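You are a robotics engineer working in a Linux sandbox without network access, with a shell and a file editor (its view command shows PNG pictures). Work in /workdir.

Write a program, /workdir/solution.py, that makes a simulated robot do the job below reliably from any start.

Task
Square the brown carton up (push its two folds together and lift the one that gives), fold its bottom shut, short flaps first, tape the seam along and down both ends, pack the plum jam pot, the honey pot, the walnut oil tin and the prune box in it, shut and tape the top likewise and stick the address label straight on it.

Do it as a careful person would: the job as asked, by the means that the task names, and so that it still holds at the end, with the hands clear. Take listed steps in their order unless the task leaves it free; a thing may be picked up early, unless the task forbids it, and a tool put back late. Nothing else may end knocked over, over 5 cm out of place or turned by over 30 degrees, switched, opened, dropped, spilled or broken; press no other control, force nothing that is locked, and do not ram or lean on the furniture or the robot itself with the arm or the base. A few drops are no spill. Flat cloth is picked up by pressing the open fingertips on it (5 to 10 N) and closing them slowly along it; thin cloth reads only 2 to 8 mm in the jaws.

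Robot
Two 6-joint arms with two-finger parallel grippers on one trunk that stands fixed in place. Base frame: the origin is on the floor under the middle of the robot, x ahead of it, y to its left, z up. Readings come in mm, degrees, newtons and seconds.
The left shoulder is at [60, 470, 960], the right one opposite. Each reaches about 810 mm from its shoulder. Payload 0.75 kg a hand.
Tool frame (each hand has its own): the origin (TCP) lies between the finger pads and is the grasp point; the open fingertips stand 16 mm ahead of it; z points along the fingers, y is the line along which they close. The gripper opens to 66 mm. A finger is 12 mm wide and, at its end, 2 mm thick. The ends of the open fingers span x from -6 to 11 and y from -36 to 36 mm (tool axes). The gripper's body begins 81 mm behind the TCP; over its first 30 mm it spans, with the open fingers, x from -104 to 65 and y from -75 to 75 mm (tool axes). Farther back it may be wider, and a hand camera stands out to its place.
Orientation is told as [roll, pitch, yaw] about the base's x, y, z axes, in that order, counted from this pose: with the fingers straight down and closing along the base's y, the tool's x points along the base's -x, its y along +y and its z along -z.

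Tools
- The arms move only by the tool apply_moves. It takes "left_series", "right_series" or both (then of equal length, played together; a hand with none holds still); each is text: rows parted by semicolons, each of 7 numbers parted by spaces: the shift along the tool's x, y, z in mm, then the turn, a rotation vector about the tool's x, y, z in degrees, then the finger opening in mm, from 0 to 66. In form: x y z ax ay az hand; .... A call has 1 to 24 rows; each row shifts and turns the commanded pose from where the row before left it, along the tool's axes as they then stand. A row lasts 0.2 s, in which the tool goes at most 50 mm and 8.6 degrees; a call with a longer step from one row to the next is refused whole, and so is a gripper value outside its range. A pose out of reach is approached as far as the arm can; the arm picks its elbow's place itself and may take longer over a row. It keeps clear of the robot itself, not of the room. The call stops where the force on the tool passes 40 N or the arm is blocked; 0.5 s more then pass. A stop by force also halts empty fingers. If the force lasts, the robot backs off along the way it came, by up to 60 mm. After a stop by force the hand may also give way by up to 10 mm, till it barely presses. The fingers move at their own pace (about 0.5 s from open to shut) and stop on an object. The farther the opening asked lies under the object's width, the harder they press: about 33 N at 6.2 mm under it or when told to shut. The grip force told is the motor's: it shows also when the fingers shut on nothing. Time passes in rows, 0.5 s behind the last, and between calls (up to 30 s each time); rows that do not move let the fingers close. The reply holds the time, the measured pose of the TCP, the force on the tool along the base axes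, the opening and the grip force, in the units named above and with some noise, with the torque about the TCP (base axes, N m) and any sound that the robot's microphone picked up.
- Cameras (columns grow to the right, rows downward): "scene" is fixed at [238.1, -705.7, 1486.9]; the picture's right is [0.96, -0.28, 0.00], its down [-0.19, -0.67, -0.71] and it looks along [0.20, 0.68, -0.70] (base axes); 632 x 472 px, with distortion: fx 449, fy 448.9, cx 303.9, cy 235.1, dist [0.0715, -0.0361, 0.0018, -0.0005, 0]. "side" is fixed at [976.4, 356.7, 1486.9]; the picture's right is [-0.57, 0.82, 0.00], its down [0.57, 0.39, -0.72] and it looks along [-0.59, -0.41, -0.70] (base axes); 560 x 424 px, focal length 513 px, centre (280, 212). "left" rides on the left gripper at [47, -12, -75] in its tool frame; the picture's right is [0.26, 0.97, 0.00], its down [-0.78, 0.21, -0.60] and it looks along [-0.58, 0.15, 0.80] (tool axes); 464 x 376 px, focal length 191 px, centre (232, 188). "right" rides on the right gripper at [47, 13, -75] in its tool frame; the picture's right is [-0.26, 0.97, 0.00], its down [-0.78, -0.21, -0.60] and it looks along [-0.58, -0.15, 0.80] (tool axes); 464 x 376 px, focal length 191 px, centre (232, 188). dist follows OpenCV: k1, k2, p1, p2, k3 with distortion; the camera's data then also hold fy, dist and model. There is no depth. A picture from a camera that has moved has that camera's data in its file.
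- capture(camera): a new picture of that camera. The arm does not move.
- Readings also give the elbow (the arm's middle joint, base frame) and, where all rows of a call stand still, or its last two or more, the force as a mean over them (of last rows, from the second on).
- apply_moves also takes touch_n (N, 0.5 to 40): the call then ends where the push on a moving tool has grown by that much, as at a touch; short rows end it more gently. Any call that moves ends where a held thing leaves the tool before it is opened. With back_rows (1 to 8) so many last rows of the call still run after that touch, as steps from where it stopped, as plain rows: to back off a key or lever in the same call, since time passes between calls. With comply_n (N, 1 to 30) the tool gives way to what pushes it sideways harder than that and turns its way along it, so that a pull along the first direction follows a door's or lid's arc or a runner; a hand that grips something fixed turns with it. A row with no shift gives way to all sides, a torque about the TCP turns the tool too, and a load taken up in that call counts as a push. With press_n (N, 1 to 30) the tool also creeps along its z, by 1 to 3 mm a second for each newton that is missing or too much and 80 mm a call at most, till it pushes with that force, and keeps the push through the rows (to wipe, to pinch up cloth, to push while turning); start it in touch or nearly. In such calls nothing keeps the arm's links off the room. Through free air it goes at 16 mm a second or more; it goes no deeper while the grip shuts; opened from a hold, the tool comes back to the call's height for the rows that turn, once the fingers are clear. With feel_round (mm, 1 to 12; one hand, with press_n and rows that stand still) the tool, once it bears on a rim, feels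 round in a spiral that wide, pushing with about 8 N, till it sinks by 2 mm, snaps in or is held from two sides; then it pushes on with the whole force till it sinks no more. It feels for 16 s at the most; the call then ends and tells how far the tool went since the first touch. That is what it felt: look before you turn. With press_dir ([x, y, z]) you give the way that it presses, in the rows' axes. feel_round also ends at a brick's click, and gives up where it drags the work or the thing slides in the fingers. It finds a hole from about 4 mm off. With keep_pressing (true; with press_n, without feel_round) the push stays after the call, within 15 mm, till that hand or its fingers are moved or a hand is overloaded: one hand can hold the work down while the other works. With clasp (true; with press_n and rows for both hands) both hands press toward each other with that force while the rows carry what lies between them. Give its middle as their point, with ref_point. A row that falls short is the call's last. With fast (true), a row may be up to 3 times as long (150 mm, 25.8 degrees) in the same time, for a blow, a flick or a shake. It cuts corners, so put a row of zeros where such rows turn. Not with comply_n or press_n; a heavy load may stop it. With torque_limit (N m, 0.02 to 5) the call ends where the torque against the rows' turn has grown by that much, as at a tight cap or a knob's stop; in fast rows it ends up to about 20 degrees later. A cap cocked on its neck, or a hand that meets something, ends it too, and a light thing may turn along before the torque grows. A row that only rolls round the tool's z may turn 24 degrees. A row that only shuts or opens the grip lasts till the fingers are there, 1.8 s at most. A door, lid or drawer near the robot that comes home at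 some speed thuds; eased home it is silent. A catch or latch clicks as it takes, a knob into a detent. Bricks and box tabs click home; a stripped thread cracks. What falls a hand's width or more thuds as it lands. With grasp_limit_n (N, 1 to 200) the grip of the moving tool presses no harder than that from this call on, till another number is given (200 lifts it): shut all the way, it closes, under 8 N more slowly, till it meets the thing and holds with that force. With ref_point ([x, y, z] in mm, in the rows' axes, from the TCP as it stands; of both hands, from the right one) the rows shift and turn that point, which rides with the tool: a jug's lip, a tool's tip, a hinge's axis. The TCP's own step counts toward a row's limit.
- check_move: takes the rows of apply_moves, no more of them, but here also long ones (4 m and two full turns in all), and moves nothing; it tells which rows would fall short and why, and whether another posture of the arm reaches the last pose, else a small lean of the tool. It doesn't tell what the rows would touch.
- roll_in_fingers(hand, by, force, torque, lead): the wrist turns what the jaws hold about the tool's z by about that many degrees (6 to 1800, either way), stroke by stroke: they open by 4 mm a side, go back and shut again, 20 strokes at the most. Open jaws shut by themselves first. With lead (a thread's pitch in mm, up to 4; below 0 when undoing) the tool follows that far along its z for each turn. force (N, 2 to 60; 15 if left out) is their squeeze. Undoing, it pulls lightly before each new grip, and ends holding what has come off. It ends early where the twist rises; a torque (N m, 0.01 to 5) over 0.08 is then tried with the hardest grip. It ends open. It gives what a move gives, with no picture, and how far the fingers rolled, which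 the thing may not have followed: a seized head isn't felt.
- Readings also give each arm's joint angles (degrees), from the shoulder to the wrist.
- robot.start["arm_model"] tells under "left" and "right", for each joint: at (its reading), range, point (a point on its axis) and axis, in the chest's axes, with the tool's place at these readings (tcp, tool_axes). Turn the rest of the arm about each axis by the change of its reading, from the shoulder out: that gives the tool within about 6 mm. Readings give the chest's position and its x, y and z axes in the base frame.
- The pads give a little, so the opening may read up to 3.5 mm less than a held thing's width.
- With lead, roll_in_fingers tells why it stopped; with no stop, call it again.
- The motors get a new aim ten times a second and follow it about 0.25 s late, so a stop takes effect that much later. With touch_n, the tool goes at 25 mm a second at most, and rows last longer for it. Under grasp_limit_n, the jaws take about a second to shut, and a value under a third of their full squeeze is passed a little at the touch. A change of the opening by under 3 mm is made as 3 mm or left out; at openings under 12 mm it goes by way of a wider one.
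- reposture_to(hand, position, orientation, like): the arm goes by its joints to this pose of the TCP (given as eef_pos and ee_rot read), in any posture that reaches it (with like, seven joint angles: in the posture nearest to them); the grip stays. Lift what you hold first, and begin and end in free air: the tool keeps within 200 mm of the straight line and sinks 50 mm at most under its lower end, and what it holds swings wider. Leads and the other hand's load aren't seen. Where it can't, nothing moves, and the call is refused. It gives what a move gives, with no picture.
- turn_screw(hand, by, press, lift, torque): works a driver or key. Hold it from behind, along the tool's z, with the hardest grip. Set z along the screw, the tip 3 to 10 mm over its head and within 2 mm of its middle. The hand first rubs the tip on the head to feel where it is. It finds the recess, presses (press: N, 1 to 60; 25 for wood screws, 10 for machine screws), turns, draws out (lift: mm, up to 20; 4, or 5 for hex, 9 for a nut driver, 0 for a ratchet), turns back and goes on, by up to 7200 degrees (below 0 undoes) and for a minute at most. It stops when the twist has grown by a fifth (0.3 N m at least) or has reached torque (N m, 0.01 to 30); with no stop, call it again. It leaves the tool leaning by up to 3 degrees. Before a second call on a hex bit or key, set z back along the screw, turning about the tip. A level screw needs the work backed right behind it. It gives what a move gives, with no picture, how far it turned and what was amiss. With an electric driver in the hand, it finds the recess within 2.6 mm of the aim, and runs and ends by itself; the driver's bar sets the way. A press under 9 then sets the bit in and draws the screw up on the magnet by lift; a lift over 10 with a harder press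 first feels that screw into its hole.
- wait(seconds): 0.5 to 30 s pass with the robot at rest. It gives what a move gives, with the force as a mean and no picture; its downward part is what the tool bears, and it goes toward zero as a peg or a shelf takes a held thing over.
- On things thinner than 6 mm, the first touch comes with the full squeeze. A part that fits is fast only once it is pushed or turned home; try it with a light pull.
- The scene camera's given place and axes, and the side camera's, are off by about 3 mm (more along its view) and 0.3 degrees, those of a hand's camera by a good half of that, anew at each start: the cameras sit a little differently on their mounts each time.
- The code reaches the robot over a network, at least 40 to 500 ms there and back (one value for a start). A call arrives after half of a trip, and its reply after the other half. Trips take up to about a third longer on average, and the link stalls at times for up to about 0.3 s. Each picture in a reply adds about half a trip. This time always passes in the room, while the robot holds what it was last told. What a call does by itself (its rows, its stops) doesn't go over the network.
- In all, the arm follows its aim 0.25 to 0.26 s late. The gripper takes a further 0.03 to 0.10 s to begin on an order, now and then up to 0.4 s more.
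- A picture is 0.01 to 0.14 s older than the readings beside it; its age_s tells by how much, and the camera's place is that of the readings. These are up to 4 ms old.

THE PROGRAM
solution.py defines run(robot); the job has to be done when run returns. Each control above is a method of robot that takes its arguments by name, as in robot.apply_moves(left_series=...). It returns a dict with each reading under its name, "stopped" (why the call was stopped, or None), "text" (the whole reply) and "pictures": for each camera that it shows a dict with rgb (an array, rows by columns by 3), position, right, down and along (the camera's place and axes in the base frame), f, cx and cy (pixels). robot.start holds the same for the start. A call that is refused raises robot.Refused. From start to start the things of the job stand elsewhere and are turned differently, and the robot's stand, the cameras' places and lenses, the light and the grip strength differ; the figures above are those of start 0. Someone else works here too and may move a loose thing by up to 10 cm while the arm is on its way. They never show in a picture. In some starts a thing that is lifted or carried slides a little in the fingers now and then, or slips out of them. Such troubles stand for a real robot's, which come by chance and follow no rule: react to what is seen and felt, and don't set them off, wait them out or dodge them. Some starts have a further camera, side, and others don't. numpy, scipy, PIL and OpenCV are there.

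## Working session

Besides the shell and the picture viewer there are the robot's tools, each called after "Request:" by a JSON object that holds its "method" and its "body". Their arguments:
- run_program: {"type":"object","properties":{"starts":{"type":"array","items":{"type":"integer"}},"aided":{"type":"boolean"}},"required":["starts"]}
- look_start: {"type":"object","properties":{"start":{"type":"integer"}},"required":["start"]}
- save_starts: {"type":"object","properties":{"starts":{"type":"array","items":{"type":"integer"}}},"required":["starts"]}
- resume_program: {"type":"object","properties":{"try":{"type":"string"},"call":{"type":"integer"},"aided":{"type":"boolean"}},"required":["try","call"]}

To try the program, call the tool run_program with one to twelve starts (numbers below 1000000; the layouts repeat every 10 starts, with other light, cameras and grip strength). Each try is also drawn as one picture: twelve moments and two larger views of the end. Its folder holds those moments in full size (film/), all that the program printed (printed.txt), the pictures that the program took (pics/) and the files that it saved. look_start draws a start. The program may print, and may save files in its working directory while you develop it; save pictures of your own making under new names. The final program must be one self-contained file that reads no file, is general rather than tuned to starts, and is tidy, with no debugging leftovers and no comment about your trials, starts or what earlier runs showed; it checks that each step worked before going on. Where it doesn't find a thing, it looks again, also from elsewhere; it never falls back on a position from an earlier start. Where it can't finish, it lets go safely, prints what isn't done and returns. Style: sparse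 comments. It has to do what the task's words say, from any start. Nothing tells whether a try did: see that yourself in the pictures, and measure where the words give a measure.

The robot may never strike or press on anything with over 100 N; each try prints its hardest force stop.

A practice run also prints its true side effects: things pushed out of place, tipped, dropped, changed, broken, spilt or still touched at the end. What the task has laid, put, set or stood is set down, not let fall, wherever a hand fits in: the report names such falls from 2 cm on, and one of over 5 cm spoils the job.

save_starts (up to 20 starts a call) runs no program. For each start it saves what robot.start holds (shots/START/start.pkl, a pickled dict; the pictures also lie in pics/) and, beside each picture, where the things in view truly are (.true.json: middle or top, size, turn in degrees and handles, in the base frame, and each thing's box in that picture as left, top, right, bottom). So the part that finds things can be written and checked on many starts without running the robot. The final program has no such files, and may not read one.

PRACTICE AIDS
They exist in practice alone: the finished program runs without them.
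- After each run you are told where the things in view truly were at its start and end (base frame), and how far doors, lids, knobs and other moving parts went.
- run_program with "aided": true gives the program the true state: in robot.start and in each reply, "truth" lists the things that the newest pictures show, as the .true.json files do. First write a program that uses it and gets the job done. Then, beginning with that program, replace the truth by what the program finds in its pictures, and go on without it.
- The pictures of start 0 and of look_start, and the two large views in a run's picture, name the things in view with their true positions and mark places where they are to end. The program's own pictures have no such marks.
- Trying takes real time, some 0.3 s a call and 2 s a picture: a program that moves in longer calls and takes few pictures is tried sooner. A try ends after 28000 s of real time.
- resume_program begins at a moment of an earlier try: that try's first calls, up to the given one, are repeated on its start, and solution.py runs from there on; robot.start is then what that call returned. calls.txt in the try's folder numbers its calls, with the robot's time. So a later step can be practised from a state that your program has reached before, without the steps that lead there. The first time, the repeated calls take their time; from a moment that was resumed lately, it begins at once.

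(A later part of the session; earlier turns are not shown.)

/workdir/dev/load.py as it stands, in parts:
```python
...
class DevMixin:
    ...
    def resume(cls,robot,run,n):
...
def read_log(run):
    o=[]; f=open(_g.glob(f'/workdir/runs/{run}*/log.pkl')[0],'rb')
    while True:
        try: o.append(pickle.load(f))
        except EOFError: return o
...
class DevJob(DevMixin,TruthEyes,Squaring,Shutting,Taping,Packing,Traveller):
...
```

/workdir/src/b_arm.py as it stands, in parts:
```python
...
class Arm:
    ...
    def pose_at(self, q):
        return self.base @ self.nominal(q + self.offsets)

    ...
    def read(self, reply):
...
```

```bash
cd /workdir && cat src/g_square.py src/h_shut.py
```

```text
BACK, FRONT = ('back', BOTTOM), ('front', BOTTOM)
CREASE = Pose(-HEIGHT / 2 * Z, axes(Y, x=Z))
OPENING_PLACE = Pose((420, 25, TABLE + 2))
SQUEEZING_PLACE = Pose((420, -30, TABLE), rot_z(43))
STATIONS = {BOTTOM: Pose((378, 40, TABLE), rot_z(45)), TOP: Pose((397, 28, TABLE), rot_z(52))}


def at_tip(point, R):
    return Pose.placing(TIP, point, R)


def slanted(azimuth, elevation):
    return axes(heading(azimuth, elevation), x=-Z)


class Squaring:
    """Opens the flat carton and leaves it square at the station, bottom up."""

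    @property
    def crease(self):
        """Frame of the lying carton's lowest bottom crease: x toward its top, y toward its left fold."""
        return self.carton.wall('front') @ CREASE

    def lying(self, crease, shear, fold):
        carton = self.carton.but(shear=shear, folds={BACK: fold})
        return carton.but(crease @ (carton.wall('front') @ CREASE).inv @ carton.pose)

    def standing(self, place, shear, back, front=0.0, gap=0.0):
        return Carton(place @ Pose(R=rot_x(180)), shear, {BACK: back, FRONT: front}).resting(gap)

    def holds_card(self, arm):
        return 1.2 < arm.width < 5.5

    def take_flap(self, arm, grasp, grip=36):
        """Grips the flap that `grasp` tells for a carton."""
        for _ in range(3):
            self.approach(arm, grip, [grasp(self.carton).ahead(-60), grasp(self.carton)])
            self.look()
            self.lead({arm: [grasp(self.carton).ahead(-back) for back in (52, 40, 18)]}, speed=12)
            self.settle({arm: grasp(self.carton)}, tolerance=3, tries=2)
            self.set_grip(arm, 0)
            if self.holds_card(arm):
                return
            self.let_go(arm)
        raise Failure(f'the {arm.name} hand cannot grip the flap')

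    def let_go(self, *arms):
        self.follow({arm: (arm.aim, 40, 0 * Z) for arm in arms}, rest=2)
        self.follow({arm: arm.aim.ahead(-60) for arm in arms}, speed=12)

    def hold_flat(self):
        """Presses a left fingertip on the carton, after sliding it to where there is room to open it."""
        left = self.left
        spot = lambda crease, up: at_tip(crease @ vec(58, -60, 9 + up), axes(heading(-58, -55), x=heading(212)))
        self.approach(left, 0, [spot(self.crease, 70), spot(self.crease, 0), spot(OPENING_PLACE, 0)])
        self.look()
        start = self.crease
        self.lead({left: [spot(start, 40), spot(start, 12), (spot(start, 2), 0, -3 * Z), (spot(start, 0), 0, -6 * Z)]})
        goal = Pose(OPENING_PLACE.p, start.R)
        if start.gap(goal)[0] > 15:
            self.lead({left: [spot(each, 0) for each in dense([start, goal], 15)[1:]]}, free=Z, limit=25)
            self.carton = self.lying(goal, self.carton.shear, 0)
        self.press({left: -10 * Z}, rest=1)
        self.look()

    def catch_flap(self, height):
        """Slides the right hand's lower finger under the upper bottom flap, lifts it and grips it."""
        right, crease = self.right, self.crease
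        finger = lambda out, up: crease @ Pose.placing(TIP + 34 * Y, vec(-out, -127, up), rot_y(38) @ axes(X, x=-Y))
        arc = [finger(radius * cosd(angle), 6 + radius * sind(angle))
               for angle, radius in ((4, 68), (10, 63), (18, 56), (26, 50), (34, 47), (38, 46), (38, 46))]
        self.approach(right, OPEN, [finger(95, 70), finger(88, height), *arc])
        self.lead({right: [finger(92, 25), finger(90, 10)]}, speed=15)
        self.settle({right: finger(87, height)})
        self.move(right, right.aim + 20 * crease.R[:, 0], speed=4, rest=2)
        self.lead({right: arc})
        self.move(right, [(right.aim @ Pose((0, 31 * k, 0)), OPEN * (1 - k)) for k in (0.25, 0.5, 0.75, 1)], speed=4, rest=3)
        return self.holds_card(right)

    def raise_flap(self):
        """Leaves the upper bottom flap standing up, as a handle."""
        left, right = self.left, self.right
        self.hold_flat()
        for height in (2, 0.5, 3.5, 2):
            if self.catch_flap(height):
                break
            self.let_go(right)
            self.look()
        else:
            raise Failure('no finger gets under the flap')
        self.move(left, [(left.aim + 25 * Z, 0, 0 * Z), left.aim + vec(-20, 120, 120)], speed=15)
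        self.look(self.carton.but(folds={BACK: -38}))
        along, _, radius = self.carton.flap(*BACK).inv @ (right.pose @ TIP)
        bent = lambda fold: self.lying(OPENING_PLACE, 2, fold).grasp(*BACK, along, radius, -1)
        self.lead({right: [bent(fold) for fold in (-45, -60, -75, -88, -92, -75, -55, -48)]})
        self.let_go(right)
        self.look(self.lying(OPENING_PLACE, 2, -46))

    def by_back_flap(self, carton):
        return carton.grasp(*BACK, -62, 44, -1, -16)

    def by_front_flap(self, carton):
        return carton.grasp(*FRONT, -75, 44, 1, -18)

    def open_sleeve(self):
        """The left hand pins the side on the table; the right lifts the free fold and pushes it toward the other."""
        left, right = self.left, self.right
        self.take_flap(right, self.by_back_flap)
        self.lead({right: [self.by_back_flap(self.lying(OPENING_PLACE, 2, -50))] * 2})
        self.look(self.lying(OPENING_PLACE, 2, -50))
        crease = self.crease
        pin = lambda out, left_by, up, slope: crease @ at_tip(vec(-out, left_by - 68, up), axes(heading(-8, -slope), x=-Y))
        self.approach(left, 0, [pin(100, 60, 110, 48), pin(85, 10, 45, 45), pin(50, 0, 2, 41)])
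        self.lead({left: [pin(85, 10, 45, 45), pin(62, 0, 20, 42), pin(50, 0, 8, 41), pin(50, 0, 8, 41)]}, speed=12)
        self.move(left, (left.aim - 6 * Z, 0, -15 * Z), rest=1)
        opened = lambda shear: self.by_back_flap(self.lying(crease, shear, -50))
        self.lead({right: [opened(shear) for shear in (6, 12, 20, 30, 40, 50, 62, 75, 88, 100, 112, 120, 120)]}, limit=25)
        self.move(right, [opened(shear) for shear in (105, 90, 78, 68)], speed=10, rest=1)
        self.move(left, (pin(50, 0, 14, 41), 0, 0 * Z))
        self.lead({left: [pin(62, 0, 24, 44), pin(85, 0, 40, 48), pin(102, 5, 50, 50), pin(104, 80, 60, 50)]}, speed=12)
        self.look(self.lying(crease, 66, -50))
        require(45 < self.carton.shear < 110 and self.holds_card(right), 'the carton has not opened')
        self.travel(left, at_tip(vec(340, 260, 1020), slanted(-50, -60)))

    def stand_up(self):
        """Lifts the sleeve by its flap and stands it on its top flaps."""
        right, place = self.right, SQUEEZING_PLACE
        self.look()
        start, way = self.carton, []
        for share in np.linspace(0, 1, 13):
            tip, turn = 74 * share, (place.yaw - start.pose.yaw) * np.clip((share - 0.2) / 0.7, 0, 1)
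            pose = Pose(start.pose.p + share * (place.p - start.pose.p), rot_z(turn) @ rot_y(tip) @ start.pose.R)
            way.append(start.but(pose, folds={BACK: -50 + 9 * (cosd(tip) - 1.4 * sind(tip))}).resting(18))
        self.move(right, [self.by_back_flap(carton) for carton in way], speed=15, rest=1)
        for fold in (-42, -32):
            self.settle({right: self.by_back_flap(self.standing(place, start.shear, fold))}, tolerance=3, tries=2)
        self.look(self.standing(place, start.shear + 4, -32))
        require(self.carton.pose.R[2, 2] < -0.97 and self.holds_card(right), 'the carton does not stand')

    def carry(self, cartons, push=0.0, **options):
        """Moves both hands, on the long bottom flaps, through these states of the carton."""
        effort = lambda carton: push * max(0, carton.shear - 70) / 70 * carton.pose.R @ heading(90 - carton.shear)
        self.lead({self.left: [(self.by_front_flap(carton), 0, -effort(carton)) for carton in cartons],
                   self.right: [(self.by_back_flap(carton), 0, effort(carton)) for carton in cartons]}, speed=10, **options)

    def squeeze(self, peak):
        """Pushes the folds on past square, so that the creases spring back to it."""
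        sheared = lambda shear: self.standing(SQUEEZING_PLACE, shear, -30, -22, 3)
        self.carry([sheared(shear) for shear in np.arange(peak, self.carton.shear, -10)[::-1]] + [sheared(peak)], 6)
        self.look(sheared(peak))
        self.carry([sheared(shear) for shear in (125, 110, 98, 90, 90)])

    def square_up(self):
        self.raise_flap()
        self.open_sleeve()
        self.stand_up()
        self.take_flap(self.left, lambda carton: self.by_front_flap(carton.but(folds={FRONT: carton.folds[FRONT] - 12})), 50)
        self.squeeze(142)
        self.carry([self.standing(SQUEEZING_PLACE, 90, fold, fold, 1) for fold in (-45, -60, -75, -75, -55, -40)])
        self.carry([self.standing(place, 90, -38, -38, 4) for place in dense([SQUEEZING_PLACE, STATIONS[BOTTOM]], 30)[1:]]
                   + [self.standing(STATIONS[BOTTOM], 90, -38, -38)] * 2)
        self.let_go(*self.arms)
        self.look(self.standing(STATIONS[BOTTOM], 88, -38, -38))
class Shutting:
    """Folding the flaps of the carton's upper end. Places are given along the seam, toward the left arm, and up."""

    @property
    def top(self):
        return Pose(self.carton.pose.p + HEIGHT / 2 * Z, rot_z(self.carton.pose.yaw))

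    @property
    def end(self):
        return TOP if self.carton.pose.R[2, 2] > 0 else BOTTOM

    @property
    def short_flaps(self):
        return {self.left: 'left', self.right: 'right'}

    @property
    def long_flaps(self):
        return dict(zip(self.arms, LONG[::-self.end]))

    def fold_of(self, side):
        return self.carton.folds[side, self.end]

    def expect(self, fold, *sides):
        self.look(self.carton.but(folds={(side, self.end): fold for side in sides}))

    def beside(self, side, R, inward, up, along=0.0, finger=0.0):
        """Tool pose with the inner fingertip at this place from the middle of a crease."""
        hinge = self.carton.hinge(side, self.end)
        point = TIP + Y * np.sign(hinge.R[:, 1] @ R[:, 1]) * finger
        return Pose.placing(point, hinge @ vec(along, inward, up), R)

    def folding(self, side, R, angle, radius, along=0.0, grip=OPEN, sense=1, share=1.0):
        """Waypoint at which a fingertip holds a flap at this angle, from outside (sense 1) or from inside."""
        normal = sense * vec(0, cosd(angle), -sind(angle))
        _, inward, up = radius * vec(0, sind(angle), cosd(angle)) - (4 if grip else 7) * normal
        torque = (5.8 if side in SHORT else 9.0) * (12 + 0.33 * abs(angle))
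        push = self.carton.hinge(side, self.end).R @ normal * share * torque / radius
        return self.beside(side, R, inward, up, along, grip / 2), grip, push

    def over_flap(self, side, tilt, lean=0.0, roll=1):
        return self.carton.hinge(side, self.end).R @ rot_y(lean) @ rot_x(tilt) @ axes(-Z, x=roll * X)

    def over_short_flaps(self):
        return {self.left: self.over_flap('left', 13, 16), self.right: self.over_flap('right', 14)}

    def spread(self, sides, turns, angle=-75):
        """Bends two opposite flaps outward, both at once so that the carton stays where it is."""
        near = lambda arm, inward, up: self.beside(sides[arm], turns[arm], inward, up, finger=OPEN / 2)
        bent = lambda arm, k, share=1.0: self.folding(sides[arm], turns[arm], k, 55, sense=-1, share=share)
        for arm in self.arms:
            self.approach(arm, OPEN, [near(arm, 33, 110), near(arm, 30, 55), bent(arm, angle)[0]])
        self.look()
        self.follow({arm: [near(arm, 33, 105), near(arm, 30, 62)] for arm in self.arms}, speed=15)
        self.lead({arm: [near(arm, 25, 55), near(arm, 12, 55)] for arm in self.arms})
        self.lead({arm: [bent(arm, k) for k in np.linspace(0, angle, 7)] for arm in self.arms}, limit=25)
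        self.follow({arm: [bent(arm, angle + 25, 0), near(arm, -15, 110)] for arm in self.arms}, speed=12)
        self.expect(angle / 2, *sides.values())

    def spread_flaps(self):
        """Makes room for the hand that packs."""
        long = self.long_flaps
        self.spread(self.short_flaps, self.over_short_flaps())
        self.spread(long, {self.left: self.over_flap(long[self.left], 18, roll=-1),
                           self.right: self.over_flap(long[self.right], 8, -28, -1)})

    def fold_short_flaps(self, angle=113):
        sides = self.short_flaps
        turns = self.over_short_flaps()
        near = lambda arm, inward, up: self.beside(sides[arm], turns[arm], inward, up, finger=OPEN / 2)
        bent = lambda arm, k, share=1.0: self.folding(sides[arm], turns[arm], k, 52, share=share)
        out = FLAP * sind(min(0, *map(self.fold_of, SHORT))) - 26
        for arm in self.arms:
            self.approach(arm, OPEN, [near(arm, out, 95), near(arm, out, 50), bent(arm, angle)[0]])
        self.look()
        self.lead({arm: [near(arm, out, 85), near(arm, out, 58)] + [near(arm, k, 51) for k in np.arange(out + 8, -15, 19)]
                   for arm in self.arms})
        self.lead({arm: [bent(arm, k) for k in (-3, 15, 35, 60, 85, 100, angle)] for arm in self.arms}, limit=20)
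        self.follow({arm: [bent(arm, 90, 0.3), bent(arm, 60, 0), near(arm, 35, 100)] for arm in self.arms}, speed=10)
        self.expect(61, *SHORT)

    def closing(self, arm, angle, share=1.0):
        """Waypoint of a shut hand that folds its long flap."""
        turn, along = (slanted(-70, -32), 40) if arm is self.left else (slanted(55, -30), -20)
        radius = 60 - max(0, angle - 48) / 4
        return self.folding(self.long_flaps[arm], self.top.R @ turn, angle, radius, along, 0, share=share)

    def come_behind(self, arm):
        """Brings a shut hand to the outside of its long flap. Returns the angles to fold it through."""
        side = self.long_flaps[arm]
        start = min(0, self.fold_of(side))
        touch = self.closing(arm, 0)[0]
        near = lambda out, up: touch + self.carton.hinge(side, self.end).R @ vec(0, FLAP * sind(start) - out, up)
        self.approach(arm, 0, [near(31, 2), near(5, -10), touch, self.closing(arm, 88)[0]])
        self.lead({arm: [near(19, -7), near(5, -10)]})
        return [k for k in (-30, -15, 0, 12, 24, 36, 48) if k > start]

    def holding(self, across, up, grip, push):
        """Waypoint of the right hand over the far end of the seam."""
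        return self.top @ at_tip(vec(70, across, up), slanted(40, -36)), grip, -push * Z

    def fold_long_flaps(self):
        """The left hand lies across both short flaps till the first long flap covers them."""
        left, right, sides = self.left, self.right, self.long_flaps
        bar = lambda up, push, along=-58: (self.top @ at_tip(vec(along, 48, up), axes(heading(180, -38), x=-Y)), 0, -push * Z)
        angles = self.come_behind(right)
        self.approach(left, 0, [bar(95, 0)[0], bar(-9, 0)[0]])
        self.look()
        self.lead({left: [bar(66, 0), bar(46, 0), bar(26, 2), bar(8, 4), bar(-5, 7), bar(-9, 9)]})
        self.lead({right: [self.closing(right, k) for k in angles]}, limit=25)
        self.move(left, [bar(22, 0), bar(95, 0, -40)], speed=12)
        self.lead({right: [self.closing(right, k) for k in (60, 75, 88)] + [self.closing(right, 90, 1.5)]}, limit=25)
        self.expect(90, *SHORT, sides[right])
        self.lead({left: [self.closing(left, k) for k in self.come_behind(left) + [60, 75, 88]] + [self.closing(left, 90, 1.5)]},
                  limit=25)
        self.expect(90, sides[left])
        self.lead({right: [self.holding(-28, 13, 0, 3), self.holding(-26, 14, OPEN, 3), self.holding(-10, 14, OPEN, 3),
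                           self.holding(0, 13, OPEN, 3), self.holding(0, 7, OPEN, 12)]})
        self.press({right: -15 * Z}, rest=1)
        self.move(left, [(left.aim + 30 * Z, 0, 0 * Z), left.aim.ahead(-60) + 50 * Z], speed=15)
        self.look()
```

```bash
cd /workdir && cat src/i_tape.py src/j_pack.py dev/load.py solution.py
```

```text
GUN_WEIGHT = 4.5


class Taping:
    def gun_grasps(self):
        return [self.gun @ Pose((182, 33.5, -1), rot_x(-lean) @ rot_y(-slant) @ rot_z(180))
                for slant in (36, 29, 22) for lean in (18, 15, 21, 12, 24, 9)]

    def take_gun(self):
        left = self.left
        self.find_gun()
        left.grip = 44
        boxes = self.things.pop('gun')
        grasp = self.roomy(left, self.gun_grasps(), 22)[0]
        self.things['gun'] = boxes
        self.travel(left, [grasp.ahead(-60) + 20 * Z, grasp])
        del self.things['gun']
        self.move(left, [grasp.ahead(-45), grasp.ahead(-15)], speed=12)
        self.settle({left: grasp}, tolerance=2)
        self.set_grip(left, 0)
        self.hold = Pose((183, 33.5, -3), rot_y(-47) @ rot_z(180))
        left.load = self.hold.inv @ GUN
        self.move(left, [(grasp + 20 * Z, 0, GUN_WEIGHT * Z), grasp + 120 * Z, grasp + vec(-40, 30, 230)], speed=12)

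    def rolling(self, along, up, slope, forward=0.0, upward=0.0):
        """Waypoint with the roller's axle at this place by the seam and the gun's handle rising at this slope."""
        gun = self.top @ Pose((along, 0, up + 2), rot_x(90) @ rot_z(slope))
        return gun @ self.hold, 0, self.top.R @ vec(forward, 0, GUN_WEIGHT + upward)

    def roll(self, *stations, free=None):
        self.lead({self.left: [self.rolling(*station) for station in stations]}, free=free)

    def run_tape(self):
        left, right = self.left, self.right
        seam = self.top.R[:, 0]
        self.travel(left, [self.rolling(*station)[0] for station in
                           ((-150, -50, 95), (-124, 0, 90), (-110, 22, 85), (0, 12, 80), (110, 12, 60), (124, -40, 25))])
        self.check_hold()
        self.settle({left: self.rolling(-140, -60, 95)[0]}, tolerance=2.5)
        self.roll((-124, -60, 95), (-116, -60, 95, 2), (-116, -60, 95, 3), (-116, -40, 95, 3, 3), (-116, -20, 95, 2, 3),
                  (-116, -5, 95, 2, 3), (-116, 10, 92, 2, 3), (-113, 20, 90, 2, 3), (-103, 22, 90, 2, 1), (-92, 14, 88, 3, -3))
        self.roll((-80, 11, 88, 3, -6), free=Z)
        self.check_hold()
        self.move(right, [(right.aim + 25 * Z, OPEN, 0 * Z), right.aim.ahead(-50) + vec(50, -60, 20)], speed=15)
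        self.roll(*[(along, 11, slope, 2, -5) for along, slope in ((-50, 85), (-25, 85), (0, 85), (30, 80), (60, 72), (85, 66))], free=Z)
        self.check_hold()
        steady = lambda up: self.top @ at_tip(vec(-55, 0, up), slanted(15, -42))
        self.move(right, steady(50))
        self.lead({right: [steady(20), (steady(5), OPEN, -4 * Z)]})
        self.press({right: -13 * Z})
        self.roll((100, 12, 60, 2, -3), (113, 14, 50, 2, -2), free=Z)
        self.roll((126, 11, 40, 2, -1), (129, -2, 32, 0, -2), (124, -18, 30, -1, -2))
        self.roll((122, -38, 30, -2, -2), (122, -56, 30, -3, -2), free=seam)
        self.check_hold()
        self.move(left, [self.rolling(*station) for station in ((150, -56, 35), (185, -35, 42), (180, 50, 42))], speed=10)
        self.move(right, [(right.aim + 25 * Z, OPEN, 0 * Z), right.aim.ahead(-50) + vec(50, -60, 20)], speed=15)

    def return_gun(self):
        left = self.left
        self.check_hold()
        home = self.gun_home
        places = [home @ Pose(-shift * Y, rot_z(-turn)) @ Pose(self.hold.p, rot_x(-lean) @ self.hold.R)
                  for lean in range(6, 28, 3) for turn in (0, 3, 6) for shift in (0, 8, 16)]
        place = self.roomy(left, places, 16)[0]
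        self.travel(left, [place + 120 * Z, place])
        self.lead({left: [place + up * Z for up in (60, 30, 14, 6)]})
        self.move(left, (place + left.lag, 0, 0 * Z), rest=1)
        self.set_grip(left, 45)
        left.load, left.push_at = np.zeros((0, 3)), TIP
        self.move(left, [left.aim.ahead(-30), left.aim.ahead(-60) + 30 * Z], speed=12)
        self.find_gun()
# Where each thing goes, along and across the seam, and the turns and leans with which the hand fits in there.
SLOTS = {'plum jam pot': (5, -44, [(85, 18)]), 'honey pot': (5, 44, [(90, -13)]),
         'walnut oil tin': (70, 0, [(180, 14), (0, -13)]), 'prune box': (-62, 0, [(0, 14), (180, -11)])}


class Packing:
    def clasping(self, place, roll, tilt, twist=0.0, out=0.0, force=10.0):
        """Waypoints of both hands on the end walls of the carton, rolled by this much from bottom up."""
        frame = place @ Pose(R=rot_x(180 - roll))
        return {arm: (at_tip(frame @ vec(sign * (113.5 + 22 * sind(abs(tilt)) + out), 0, 15),
                             rot_z(twist) @ frame.R @ axes(vec(-sign * cosd(tilt), 0, sind(tilt)), y=-Z)),
                      40, -sign * force * frame.R[:, 0]) for arm, sign in zip(self.arms, (1, -1))}

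    def turn_over(self):
        together = lambda steps: {arm: [step[arm] for step in steps] for arm in self.arms}
        aloft, goal = Pose((420, -20, 928), rot_z(90)), STATIONS[TOP] + (HEIGHT / 2 + 2) * Z
        here = lambda: self.top - HEIGHT / 2 * Z
        rolling = [self.clasping(aloft, 180 * k, 36 * (max(0, 1 - 3 * k) - max(0, 3 * k - 2))) for k in np.linspace(0, 1, 13)]
        way = lambda: [self.clasping(here() @ Pose(25 * Z, rot_z(10)), 0, 36, 6), *rolling, self.clasping(goal + 30 * Z, 180, -36, 6)]
        for arm in (self.right, self.left):
            self.approach(arm, 40, [step[arm][0] for step in (self.clasping(here() + 45 * Z, 0, 36, 6, 24), *way())])
        self.look()
        self.lead(together([self.clasping(here() + 15 * Z, 0, 36, 6, 16, 0)]), speed=15)
        self.settle({arm: pose for arm, (pose, *_) in self.clasping(here(), 0, 36, 6, 8).items()}, tolerance=2.5)
        self.lead(together([self.clasping(here(), 0, 36, 6, 0, force) for force in (2, 10)]))
        self.follow({arm: [(pose + arm.lag, *rest) for pose, *rest in route] for arm, route in together(way()).items()}, speed=14)
        self.lead(together([self.clasping(goal + up * Z, 180, -36, 6) for up in (15, 6, 0)]))
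        self.follow(together([self.clasping(goal + up * Z, 180, -36, 6, out, 0) for up, out in ((0, 0), (15, 22), (70, 28))]), speed=10)
        self.look(Carton(goal, self.carton.shear, {(side, BOTTOM): 90 for side in LONG + SHORT}))

    def within_reach(self, pose, reach):
        """The pose leaned toward the left shoulder by as much as the arm needs."""
        pivot = np.cross(Z, unit((self.left.shoulder - pose.p) * vec(1, 1, 0)))
        leaned = [pose.turned(angle * pivot, pose.p) for angle in range(0, 40, 2)]
        return next((each for each in leaned if norm(each.ahead(-self.left.hand).p - self.left.shoulder) < reach), leaned[-1])

    def pack(self, name):
        left, (_, width, height), (along, across, ways) = self.left, GOODS[name], SLOTS[name]
        floor = lambda: Pose((*self.carton.pose.p[:2], TABLE + 7), self.top.R) @ Pose((along, across, 0))
        over = lambda place, up: self.within_reach(floor() @ place + up * Z, 565 if up > 80 else 575)
        thing, places = self.find_thing(name), {}
        for turn, lean in ways:
            hold = Pose((height - 6) * Z, axes(vec(-sind(lean), 0, -cosd(lean)), x=X))
            for angle in floor().yaw + turn + np.arange(-120, 121, 20) if 'pot' in name else (thing.yaw, thing.yaw + 180):
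                places[Pose(thing.p, rot_z(angle)) @ hold] = Pose(R=rot_z(turn)) @ hold
        del self.things[name]
        left.grip = min(OPEN, width + 22)
        route = lambda pick: [pick + 70 * Z, pick, pick + 190 * Z] + [over(places[pick], up) for up in (175, 120, 0)]
        picks = [pick for pick in places if left.can_follow(route(pick))]
        pick = self.travel(left, *map(route, self.roomy(left, picks, 18, 120)))[1]
        place = places[pick]
        pick = pick + self.find_thing(name).p - thing.p
        del self.things[name]
        self.lead({left: [pick + up * Z for up in (65, 45, 30, 12, 0)]})
        self.set_grip(left, 0)
        self.move(left, [pick + 30 * Z, pick + 190 * Z, over(place, 175)], speed=25)
        self.look()
        self.move(left, over(place, 120), speed=25)
        self.lead({left: [over(place, up) for up in (90, 76, 74)]}, speed=15)
        self.lead({left: [over(place, up) for up in (45, 20)]}, speed=10)
        self.settle({left: over(place, 1)}, tolerance=3)
        self.set_grip(left, width + 9)
        self.move(left, [left.aim + 30 * Z, over(place, 100), over(place, 150)], speed=15, rest=1)
        self.look()

    def pack_all(self):
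        self.travel(self.right, at_tip(vec(440, -190, 1010), slanted(100, -45)))
        for name in GOODS:
            self.pack(name)
import glob as _g
for _f in sorted(_g.glob('/workdir/src/*.py')): exec(compile(open(_f).read(),_f,'exec'))
import pickle,os,json,time,sys
np.set_printoptions(precision=1,suppress=True,linewidth=200)
def fake_body(n):
    class R: start=pickle.load(open(f'/workdir/shots/{n}/start.pkl','rb'))
    return Body(R)
def set_cal(arms,values):
    for arm,own in zip(arms,values.reshape(2,18)):
        arm.offsets, arm.mount = own[:6], Pose.small(own[12:]); arm.base = Pose(arm.shoulder) @ Pose.small(own[6:12]) @ Pose(-arm.shoulder); arm.pose=arm.pose_at(arm.q)
def ortho(v,z,x0,x1,y0,y1,s,grid=50):
    xs=np.arange(x1,x0,-1/s); ys=np.arange(y1,y0,-1/s)
    P=np.stack([*np.meshgrid(xs,ys,indexing='ij'),np.full((len(xs),len(ys)),z)],-1); uv=v.project(P).astype(np.float32)
    im=cv2.remap(v.rgb[:,:,::-1].copy(),uv[...,0],uv[...,1],cv2.INTER_CUBIC)
    if grid:
        for x in range(int(np.ceil(x0/grid)*grid),int(x1),grid):
            cv2.line(im,(0,int((x1-x)*s)),(im.shape[1],int((x1-x)*s)),(255,255,0),1); cv2.putText(im,str(x),(2,int((x1-x)*s)-2),0,0.4,(255,255,255))
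        for y in range(int(np.ceil(y0/grid)*grid),int(y1),grid):
            cv2.line(im,(int((y1-y)*s),0),(int((y1-y)*s),im.shape[0]),(255,255,0),1); cv2.putText(im,str(y),(int((y1-y)*s)+2,12),0,0.4,(255,255,255))
    return im
def tile(ims,cols,path='/workdir/tmp/a.png',scale=1):
    h=max(i.shape[0] for i in ims); w=max(i.shape[1] for i in ims)
    ims=[cv2.copyMakeBorder(i,0,h-i.shape[0],0,w-i.shape[1],0) for i in ims]; ims+=[np.zeros_like(ims[0])]*(-len(ims)%cols)
    im=np.vstack([np.hstack(ims[i:i+cols]) for i in range(0,len(ims),cols)])
    cv2.imwrite(path,cv2.resize(im,None,fx=scale,fy=scale,interpolation=cv2.INTER_AREA if scale<1 else cv2.INTER_CUBIC))
def load_view(path):
    d=pickle.load(open(path,'rb')); v=View.__new__(View); v.__dict__.update(d); v.pose=Pose(*d['pose']); v.arm=d['arm']; return v
class DevMixin:
    """call counting, marks, truth, saved views"""
    n=0; truth={}
    def call(s,control,**k):
        r=super().call(control,**k); s.n+=1; s.last=r; s.last_control=control
        if r.get('truth'): s.truth={t['name'].replace('brown carton','c'):t for t in r['truth']}
        if control!='capture':
            pickle.dump((s.n,r['t'],bool(r.get('stopped')),[(a.q,a.aim_q,a.force,np.array(r.get(a.name+'_torque',[0,0,0])),a.width) for a in s.arms]),open('log.pkl','ab'))
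            extra=[l for l in r['text'].split('\n') if l.strip() and not l.startswith(('t:','left_','right_','chest')) and 'joints allow' not in l and 'stops so far' not in l]
            if extra or r.get('stopped'): print('  >>',s.n,str(r.get('stopped'))[:70],[e[:110] for e in extra if not e.startswith('stopped')])
        return r
    def mark(s,tag=''):
        if s.last_control=='capture': s.call('wait',seconds=0.5)
        def flat(o):
            if isinstance(o,Pose): return ('#P',o.p,o.R)
            if isinstance(o,Arm): return ('#A',o.name)
            if isinstance(o,dict): return {flat(k):flat(v) for k,v in o.items()}
            if isinstance(o,list): return [flat(v) for v in o]
            if type(o).__name__ in globals() and hasattr(o,'__dict__') and not isinstance(o,type): return ('#O',type(o).__name__,flat(o.__dict__))
            if isinstance(o,tuple): return ('#T',tuple(flat(v) for v in o))
            return o
        st=flat({k:v for k,v in s.__dict__.items() if k not in('robot','last','arms','left','right')}); arms=[flat(a.__dict__) for a in s.arms]
        pickle.dump((st,arms),open(f'state_{s.n}.pkl','wb')); print('MARK',tag,s.n)
    @classmethod
    def resume(cls,robot,run,n):
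        s=cls.__new__(cls); st,arms=pickle.load(open(f'/workdir/runs/{run}/state_{n}.pkl','rb'))
        s.arms=[Arm.__new__(Arm),Arm.__new__(Arm)]; s.left,s.right=s.arms
        def un(o):
            if isinstance(o,tuple):
                if o[0]=='#P': return Pose(o[1],o[2])
                if o[0]=='#A': return s.arms[o[1]=='right']
                if o[0]=='#T': return tuple(un(v) for v in o[1])
                if o[0]=='#O': x=globals()[o[1]].__new__(globals()[o[1]]); x.__dict__.update(un(o[2])); return x
            if isinstance(o,dict): return {un(k):un(v) for k,v in o.items()}
            if isinstance(o,list): return [un(v) for v in o]
            return o
        for a,d in zip(s.arms,arms): a.__dict__.update(un(d))
        s.__dict__.update(un(st)); s.robot=robot
        for a in s.arms:
            if not hasattr(a,'sent'): a.sent=a.aim_nominal; a.push=np.zeros(3); a.push_at=TIP
            if not hasattr(a,'lag'): a.lag=np.zeros(3)
            if not hasattr(a,'slip'): a.slip=np.zeros(6)
            if not hasattr(a,'load'): a.load=np.zeros((0,3))
        if not hasattr(s,'things'): s.things={'goods':[(Pose((450,310,770)),vec(130,100,32))],'gun':[(Pose((677,211,769)),vec(63,154,29))],'feeder':[(Pose((445,-340,778)),vec(80,60,38))]}
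        if robot is not None: s.last=robot.start
        return s
    def pic(s,cam,tag=None):
        name=cam if isinstance(cam,str) else cam.name
        v=View(s.call('capture',camera=name)['pictures'][name],{'left':s.left,'right':s.right}.get(name))
        s.keep(v,tag); return v
    def keep(s,v,tag=None):
        pickle.dump(dict(rgb=v.rgb,lens=v.lens,dist=v.dist,pose=(v.pose.p,v.pose.R),arm=v.arm and v.arm.name,truth=s.truth,tools=[(a.pose.p,a.pose.R,a.width) for a in s.arms]),open(f'v{s.n:04d}{"_"+tag if tag else ""}.pkl','wb'))
    def show(s,tag='',*names):
        o=[''.join(w[0] for w in n.split()[1:])+f"={t['now']:.0f}" for n,t in s.truth.items() if 'now' in t]
        c=s.truth.get('c'); print(tag,s.n,(c['centre'],c['yaw'],c['tilt']) if c else '',' '.join(o),*[(t['centre'],t['yaw'],t['tilt']) for n,t in s.truth.items() if any(k in n for k in names)])
    def snap(s,tag='',guess=None,cams=('scene',)):
        t={}
        for c in cams: s.pic(c); t.update(s.truth)
        s.truth=t
        if type(s.robot).__name__=='Fake': s.c=guess or s.c; s.things['carton']=s.c.boxes(); return s.c
        s.c=true_carton(t,guess or s.c); s.things['carton']=s.c.boxes(); print(tag,s.n,desc(s.c)); return s.c
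    def st(s,a,tag=''): print(' ',tag,a.name[0],a.pose.p,'e',a.pose.p-a.aim.p,'de',to_rotvec(a.pose.R@a.aim.R.T),'f',a.force,'w',a.width,'q',a.q.round().astype(int))
    def goto(s,a,pose,flip=False):
        q=[q for q in a.solutions(pose) if (q[4]<0)==flip]
        if not q: raise Failure(f'no posture {pose.p}')
        s.swing({a:q[0]})
class Dev(DevMixin,Traveller):
    @classmethod
    def fresh(cls,robot,n):
        s=cls(robot); set_cal(s.arms,pickle.load(open(f'/workdir/dev/cal{n}.pkl','rb')))
        dx,dy,dw={3:(2,-6,-0.6),14:(5.5,0.5,0.3)}[n]; g=(Pose((473+dx,-40+dy,0),rot_z(dw))@Pose((-473,40,0))).inv
        for a in s.arms: a.base=g@a.base; a.pose=a.pose_at(a.q)
        return s
def tip(p,R): return Pose.placing(TIP,np.asarray(p,float),R)
def cam_aim(a,pos,target,down):
    cam=Pose(vec(47,-12,-75),axes(vec(-.58,.15,.8),x=vec(.26,.97,0))) if a.name=='left' else Pose(vec(47,13,-75),axes(vec(-.58,-.15,.8),x=vec(-.26,.97,0)))
    return Pose(pos,axes(np.asarray(target,float)-pos,y=np.asarray(down,float)))@cam.inv
def gunpose(p,az,beta):
    t=heading(az); return Pose(p,np.column_stack([cosd(beta)*t+sind(beta)*Z,-sind(beta)*t+cosd(beta)*Z,np.cross(t,Z)]))
def look_pose(a,pos,target,down=Z,off=18):
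    P=cam_aim(a,pos,target,down); right=unit(np.cross(down,np.asarray(target,float)-pos))
    return P.turned(-off*right,np.asarray(pos,float))
def rate(a,poses):
    o=[]
    for q in a.solutions(poses[0]):
        p=a.track(dense(poses),q)
        if p is not None: o.append((round(min(a.margin(x) for x in p)),round(min(abs(x[4]) for x in p)),bool(q[4]<0),p))
    return o
def gap(a,qa,ga,c,qc,gc):
    from scipy.spatial.distance import cdist
    (A,ra),(B,rb)=a.shell(qa,ga),c.shell(qc,gc); return (cdist(A,B)-ra[:,None]-rb).min()
def read_log(run):
    o=[]; f=open(_g.glob(f'/workdir/runs/{run}*/log.pkl')[0],'rb')
    while True:
        try: o.append(pickle.load(f))
        except EOFError: return o
def jac(a,q):
    P=a.nominal(q); J=[]
    for e in np.eye(6):
        Q=a.nominal(q+0.01*e); J.append(np.r_[(Q.p-P.p)/1000/np.radians(0.01),to_rotvec(Q.R@P.R.T)/0.01])
    return np.array(J).T
def true_carton(truth,guess):
    """fit the model to the listed parts"""
    obs=[]; folds=dict(guess.folds); sh=guess.shear
    for n,t in truth.items():
        w=n.split()
        if w[0]!='c' or len(w)==2: continue
        if len(w)==1: obs.append((lambda c:c.wall('front').p,t['centre']))
        elif w[2]=='wall': obs.append((lambda c,s=w[1]:c.wall(s).p,t['centre'])); sh=t['now'] if w[1]!='back' else 180-t['now']
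        else:
            e=TOP if w[2]=='top' else BOTTOM; folds[w[1],e]=t['now']
            obs.append((lambda c,s=w[1],e=e:c.hinge(s,e).p,t['pivot'])); obs.append((lambda c,s=w[1],e=e:c.flap(s,e)@vec(0,0,38),t['centre']))
    mk=lambda x:Carton(guess.pose@Pose.small(x),sh,folds)
    r=least_squares(lambda x:np.concatenate([f(mk(x))-p for f,p in obs]+[1e-3*x]),np.zeros(6))
    if np.abs(r.fun).max()>2.5: print('  truth fit',np.abs(r.fun).max().round(1))
    return mk(r.x)
def desc(c):
    P=c.pose; return f"p{P.p} az{P.yaw:.1f} up{P.R[:,2].round(2).tolist()} sh{c.shear:.0f} "+' '.join(f"{s[0]}{'t' if e>0 else 'b'}={v:.0f}" for (s,e),v in c.folds.items() if abs(v)>2)
def lying(x,y,yaw=0,shear=2): 
    c=Carton(Pose(R=axes(X,x=Y)),shear); return c.but(Pose((x,y,742),rot_z(yaw))@Pose(-c.wall('front').p)@c.pose)
def upright(x,y,az,shear=90,folds=None,end=BOTTOM,gap=0): return Carton(Pose((x,y,0),rot_z(az)@rot_x(180*(end==BOTTOM))),shear,folds).resting(gap)
GUNPTS=np.vstack([block((-12,170),(0,30),(-29,29),step=25),block((174,294),(23,43),(-20,20),step=25)]+[vec(103,60,0)+50*heading(a)+Z*z for a in range(0,360,30) for z in (-25,25)])
def true_gun(t,guess):
    t=t['red tape gun']
    def f(x):
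        G=guess@Pose.small(x); r=[G@vec(140,50.5,0)-t['centre'],(np.degrees(np.arccos(np.clip(-G.R[2,2],-1,1)))-t['tilt'])*np.ones(1),1e-2*x]
        if abs(G.R[2,0])<0.93: r.append(cosd(np.degrees(np.arcsin(G.R[2,0])))*wrap(G.yaw-180-t['yaw'])*np.ones(1))
        else: r.append(np.zeros(1))
        if 'handles' in t: r.append(G@vec(234,33.5,0)-t['handles'][0])
        return np.concatenate(r)
    return guess@Pose.small(least_squares(f,np.zeros(6)).x)

class TruthEyes:
    cams=('scene',); known={}
    @property
    def real(s): return type(s.robot).__name__!='Fake'
    def look(s,guess=None,tag=None):
        import sys
        s.c=s.carton; s.carton=s.snap(tag or sys._getframe(1).f_code.co_name,guess or s.carton,cams=s.cams); return s.carton
    @classmethod
    def fresh(cls,robot,n,layout=None):
        s=Dev.fresh.__func__(cls,robot,n); T={}; layout=n%10 if layout is None else layout
        for f in _g.glob(f'/workdir/shots/{layout}/pics/*.true.json')+_g.glob(f'/workdir/shots/1{layout}/pics/*.true.json'):
            for t in json.load(open(f))['things']: T[t['name']]=t
        c=T['brown carton']; s.carton=lying(*c['centre'][:2],c['yaw']+90); s.things['carton']=s.carton.boxes(); s.known=T
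        x,y,w={0:(724,195,5),5:(710,190,5),6:(703,182,0),7:(708,193,0),8:(708,175,-3),9:(690,187,4)}.get(layout,(692,186,0))
        s.gun=s.gun_home=Pose.placing(vec(103,60.5,0),vec(x-5,y-12,769),rot_z(w)@np.column_stack([Y,X,-Z])); s.things['gun']=[(s.gun@Pose((140,50,0)),vec(154,63,29))]
        for name in GOODS: s.note_thing(name)
        s.note_label(); return s
    def note_thing(s,name):
        t=s.known[name]; P=Pose((*t['centre'][:2],740),rot_z(t['yaw']+90)); s.things[name]=[(P+GOODS[name][2]/2*Z,GOODS[name]/2)]; return P
    def note_label(s):
        t=s.known['address label']; s.label=Pose(t['centre'],rot_z(t['yaw']+90)); s.things['feeder']=[(s.label@Pose((36,0,-37)),vec(60,60,38))]; return s.label
    def update(s,name,cams):
        if s.real:
            for c in cams:
                s.pic(c)
                if name in s.truth: s.known[name]=s.truth[name]; break
    def find_thing(s,name): s.update(name,('left','side','scene')); return s.note_thing(name)
    def find_label(s): s.update('address label',('right','scene')); return s.note_label()
    def find_gun(s):
        if s.real:
            s.pic('left')
            if 'red tape gun' not in s.truth: s.pic('side')
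            s.gun=true_gun(s.truth,s.gun); print('   gun',s.gun.p,s.gun.yaw)
        s.things['gun']=[(s.gun@Pose((140,50,0)),vec(154,63,29))]
    def check_hold(s):
        L=s.left
        if s.real:
            s.pic('left'); t=dict(s.truth); s.pic('side'); t.update(s.truth); g=true_gun(t,L.pose@s.hold.inv); h=g.inv@L.pose; c=true_carton(t,s.carton)
            print('   H',s.n,h.p,to_rotvec(h.R@rot_z(180)),'roller',s.top.inv@g.p,'rigid',s.top.inv@(L.pose@s.hold.inv.p),'carton',s.top.inv@c.pose.p,round(c.pose.yaw,1),[round(v) for k,v in c.folds.items() if k[1]==s.end])
            s.hold=Pose(h.p,rot_y(to_rotvec(h.R@rot_z(180))[1])@rot_z(180)); s.carton=c
        L.push_at=s.hold.inv.p
class DevJob(DevMixin,TruthEyes,Squaring,Shutting,Taping,Packing,Traveller):
    def roomy(s,arm,poses,enough,lift=0):
        o=super().roomy(arm,poses,enough,lift); pts=np.vstack([hand_points(arm.grip),arm.load])
        k=[i for i,p in enumerate(poses) if any(p is x for x in o)]; W=o[0]@pts+np.linspace(0*Z,lift*Z,5)[:,None]; d={n:distance(W,v).min() for n,v in s.things.items()}; n=min(d,key=d.get)
        print('   roomy',sys._getframe(1).f_code.co_name,k[:4],n,round(d[n])); return o
exec(open('/workdir/dev/load.py').read())
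def run(robot):
    b=DevJob.fresh(robot,3)
    b.raise_flap(); b.mark('flap'); b.open_sleeve(); b.mark('open'); b.stand_up(); b.mark('stood')
    b.raise_flap=b.open_sleeve=b.stand_up=lambda:0
    b.square_up(); del b.raise_flap,b.open_sleeve,b.stand_up; b.mark('square')
    b.fold_short_flaps(); b.mark('short'); b.fold_long_flaps(); b.mark('held')
```

```bash
cd /workdir && ls runs/065_start3 runs/065_start3/film && cat runs/065_start3/printed.txt | head -40; python - <<'E'
exec(open('/workdir/dev/load.py').read())
b=DevJob.resume(None,'065_start3',36) if os.path.exists('runs/065_start3/state_36.pkl') else None
for n,t,st,arms in read_log('065'):
    print(n,round(t,1),st,[ (np.round(a.pose_at(x[0])@TIP,0), round(x[4],1), np.round(x[2])) for a,x in zip(b.arms,arms)])
E
```

```text
runs/065_start3:
calls.txt
film
film.png
log.pkl
pics
printed.txt
solution.py
state_36.pkl
v0003.pkl
v0009.pkl
v0024.pkl
v0035.pkl

runs/065_start3/film:
00_0s.png
01_4s.png
02_10s.png
03_16s.png
04_21s.png
05_26s.png
06_33s.png
07_33s.png
08_38s.png
09_46s.png
10_51s.png
11_55s.png
hold_flat 3 p[473.  -40.  746.4] az90.0 up[1.0, -0.0, -0.0] sh2 
hold_flat 9 p[476.8 -44.  746.4] az90.0 up[1.0, 0.0, 0.0] sh2 
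raise_flap 24 p[498.9 -32.2 748.8] az98.3 up[0.99, 0.15, -0.02] sh2 bb=-32
raise_flap 35 p[488.8 -50.9 746.3] az91.1 up[1.0, 0.02, 0.0] sh2 bb=-16
MARK flap 36
  >> 39 None ["right hand out of reach, approached as far as the arm can: row 2 (row 2: the arm would meet the robot's body; "]
  >> 41 None ["right hand out of reach, approached as far as the arm can: row 1 (row 1: the arm would meet the robot's body; "]
Traceback (most recent call last):
  File "solution.py", line 4, in run
    b.raise_flap(); b.mark('flap'); b.open_sleeve(); b.mark('open'); b.stand_up(); b.mark('stood')
                                    ~~~~~~~~~~~~~^^
  File "/workdir/src/g_square.py", line 108, in open_sleeve
    self.take_flap(right, self.by_back_flap)
    ~~~~~~~~~~~~~~^^^^^^^^^^^^^^^^^^^^^^^^^^
  File "/workdir/src/g_square.py", line 37, in take_flap
    self.approach(arm, grip, [grasp(self.carton).ahead(-60), grasp(self.carton)])
    ~~~~~~~~~~~~~^^^^^^^^^^^^^^^^^^^^^^^^^^^^^^^^^^^^^^^^^^^^^^^^^^^^^^^^^^^^^^^^
  File "/workdir/src/e_travel.py", line 101, in approach
    return self.travel(arm, *routes)
           ~~~~~~~~~~~^^^^^^^^^^^^^^
  File "/workdir/src/e_travel.py", line 92, in travel
    raise Failure(f'the {arm.name} arm was stopped on its way')
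<run_path>.Failure: the right arm was stopped on its way
1 0.8 False [(array([ 356.,  297., 1003.]), 0.0, array([ 2., -1., -2.])), (array([ 281.,  -66., 1067.]), 66.0, array([-4., -8., -7.]))]
2 4.0 False [(array([481., -26., 824.]), 0.0, array([-10.,  10.,   2.])), (array([ 281.,  -66., 1067.]), 66.0, array([-3., -6., -4.]))]
4 5.5 False [(array([482., -26., 795.]), 0.0, array([ 1., -1.,  4.])), (array([ 281.,  -66., 1067.]), 66.0, array([-3., -6., -3.]))]
5 6.9 False [(array([481., -25., 766.]), 0.0, array([ 0., -0.,  4.])), (array([ 281.,  -66., 1067.]), 66.0, array([-2., -5., -3.]))]
6 7.9 False [(array([480., -24., 751.]), 0.0, array([-9., 10., 11.])), (array([ 281.,  -65., 1068.]), 66.0, array([-3., -4., -2.]))]
7 8.8 False [(array([482., -27., 752.]), 0.0, array([-11.,  11.,  11.])), (array([ 281.,  -65., 1068.]), 66.0, array([-2., -5., -2.]))]
8 10.0 False [(array([482., -27., 751.]), 0.0, array([-4.,  5., 13.])), (array([ 281.,  -65., 1068.]), 66.0, array([-2., -4., -2.]))]
10 14.3 False [(array([482., -27., 752.]), 0.0, array([-3.,  4., 12.])), (array([355., -95., 844.]), 66.0, array([1., 1., 4.]))]
11 15.7 False [(array([482., -27., 752.]), 0.0, array([-4.,  4., 13.])), (array([356., -92., 800.]), 66.0, array([-3., -7.,  4.]))]
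12 16.6 False [(array([482., -27., 752.]), 0.0, array([-4.,  3., 13.])), (array([357., -93., 782.]), 66.0, array([-2., -5.,  4.]))]
13 17.8 False [(array([482., -27., 752.]), 0.0, array([-4.,  3., 12.])), (array([361., -95., 771.]), 66.0, array([-4., -7.,  5.]))]
14 19.8 False [(array([483., -26., 752.]), 0.0, array([-3.,  3., 12.])), (array([376., -94., 770.]), 66.0, array([ -9., -12.,   9.]))]
15 20.8 False [(array([483., -26., 752.]), 0.0, array([-3.,  2., 13.])), (array([376., -93., 779.]), 66.0, array([ -1.,  -1., -12.]))]
16 21.8 False [(array([484., -25., 752.]), 0.0, array([-2.,  2., 12.])), (array([378., -92., 784.]), 66.0, array([ -5.,  -0., -13.]))]
17 22.9 False [(array([490., -21., 752.]), 0.0, array([-2.,  4., 12.])), (array([388., -91., 790.]), 66.0, array([ -4.,   2., -12.]))]
18 23.9 False [(array([496., -17., 753.]), 0.0, array([ 2.,  3., 12.])), (array([399., -94., 797.]), 66.0, array([ -6.,   2., -13.]))]
19 24.7 False [(array([499., -14., 753.]), 0.0, array([ 2.,  4., 11.])), (array([405., -94., 799.]), 66.0, array([ -7.,  -1., -12.]))]
20 25.5 False [(array([499., -14., 753.]), 0.0, array([ 2.,  3., 12.])), (array([407., -94., 803.]), 66.0, array([ -6.,  -0., -13.]))]
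21 26.4 False [(array([499., -14., 753.]), 0.0, array([ 3.,  3., 12.])), (array([407., -93., 802.]), 66.0, array([ -6.,  -2., -11.]))]
22 29.2 False [(array([499., -14., 753.]), 0.0, array([ 3.,  2., 11.])), (array([400., -98., 788.]), 3.1, array([-2.,  1.,  5.]))]
23 32.7 False [(array([461.,  93., 872.]), 0.0, array([10., -9., -6.])), (array([400., -99., 787.]), 3.1, array([-2., -0.,  3.]))]
25 34.5 False [(array([460.,  93., 872.]), 0.0, array([10., -9., -5.])), (array([376., -99., 805.]), 3.7, array([ 4.,  8., -6.]))]
26 35.7 False [(array([459.,  93., 871.]), 0.0, array([ 8., -8., -6.])), (array([386., -96., 812.]), 5.1, array([ 1.,  1., -6.]))]
27 36.9 False [(array([459.,  93., 871.]), 0.0, array([ 8., -8., -4.])), (array([ 400., -100.,  814.]), 7.1, array([-7., -8.,  3.]))]
28 38.0 False [(array([459.,  93., 872.]), 0.0, array([ 8., -8., -5.])), (array([415., -99., 817.]), 8.2, array([-9., -9.,  2.]))]
29 38.8 False [(array([459.,  93., 872.]), 0.0, array([ 7., -7., -5.])), (array([422., -99., 817.]), 8.2, array([-10., -10.,   2.]))]
30 40.0 False [(array([459.,  94., 872.]), 0.0, array([ 7., -5., -5.])), (array([ 406., -104.,  815.]), 6.1, array([ 8., 11., -5.]))]
31 41.4 False [(array([459.,  93., 873.]), 0.0, array([ 7., -6., -5.])), (array([ 383., -102.,  803.]), 4.1, array([ 3.,  5., -2.]))]
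32 42.5 False [(array([459.,  93., 873.]), 0.0, array([ 7., -6., -4.])), (array([ 377., -101.,  800.]), 3.7, array([0., 1., 3.]))]
33 43.9 False [(array([459.,  93., 873.]), 0.0, array([ 6., -5., -4.])), (array([ 376., -101.,  799.]), 39.4, array([-0., -2.,  4.]))]
34 45.4 False [(array([459.,  93., 873.]), 0.0, array([ 6., -6., -5.])), (array([ 336., -101.,  844.]), 39.4, array([ 4.,  9., -6.]))]
36 46.7 False [(array([459.,  93., 874.]), 0.0, array([ 5., -5., -4.])), (array([ 336., -101.,  844.]), 39.4, array([ 4.,  8., -6.]))]
37 48.0 False [(array([459.,  94., 873.]), 0.0, array([ 5., -5., -4.])), (array([ 335., -102.,  843.]), 35.7, array([ 2.,  4., -6.]))]
38 51.1 False [(array([459.,  94., 874.]), 0.0, array([ 4., -4., -4.])), (array([ 343., -203.,  840.]), 35.7, array([0., 2., 2.]))]
39 52.2 False [(array([459.,  94., 874.]), 0.0, array([ 4., -4., -3.])), (array([ 343., -204.,  827.]), 35.7, array([-2., -3.,  8.]))]
40 53.0 False [(array([460.,  93., 874.]), 0.0, array([ 4., -4.,  2.])), (array([ 343., -204.,  827.]), 35.7, array([-2., -3.,  8.]))]
41 53.7 False [(array([460.,  93., 874.]), 0.0, array([ 5., -3.,  2.])), (array([ 344., -203.,  827.]), 35.7, array([-2., -2.,  7.]))]
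42 54.5 False [(array([460.,  94., 873.]), 0.0, array([-10.,   7.,   1.])), (array([ 344., -203.,  827.]), 35.7, array([-2., -3.,  6.]))]
```

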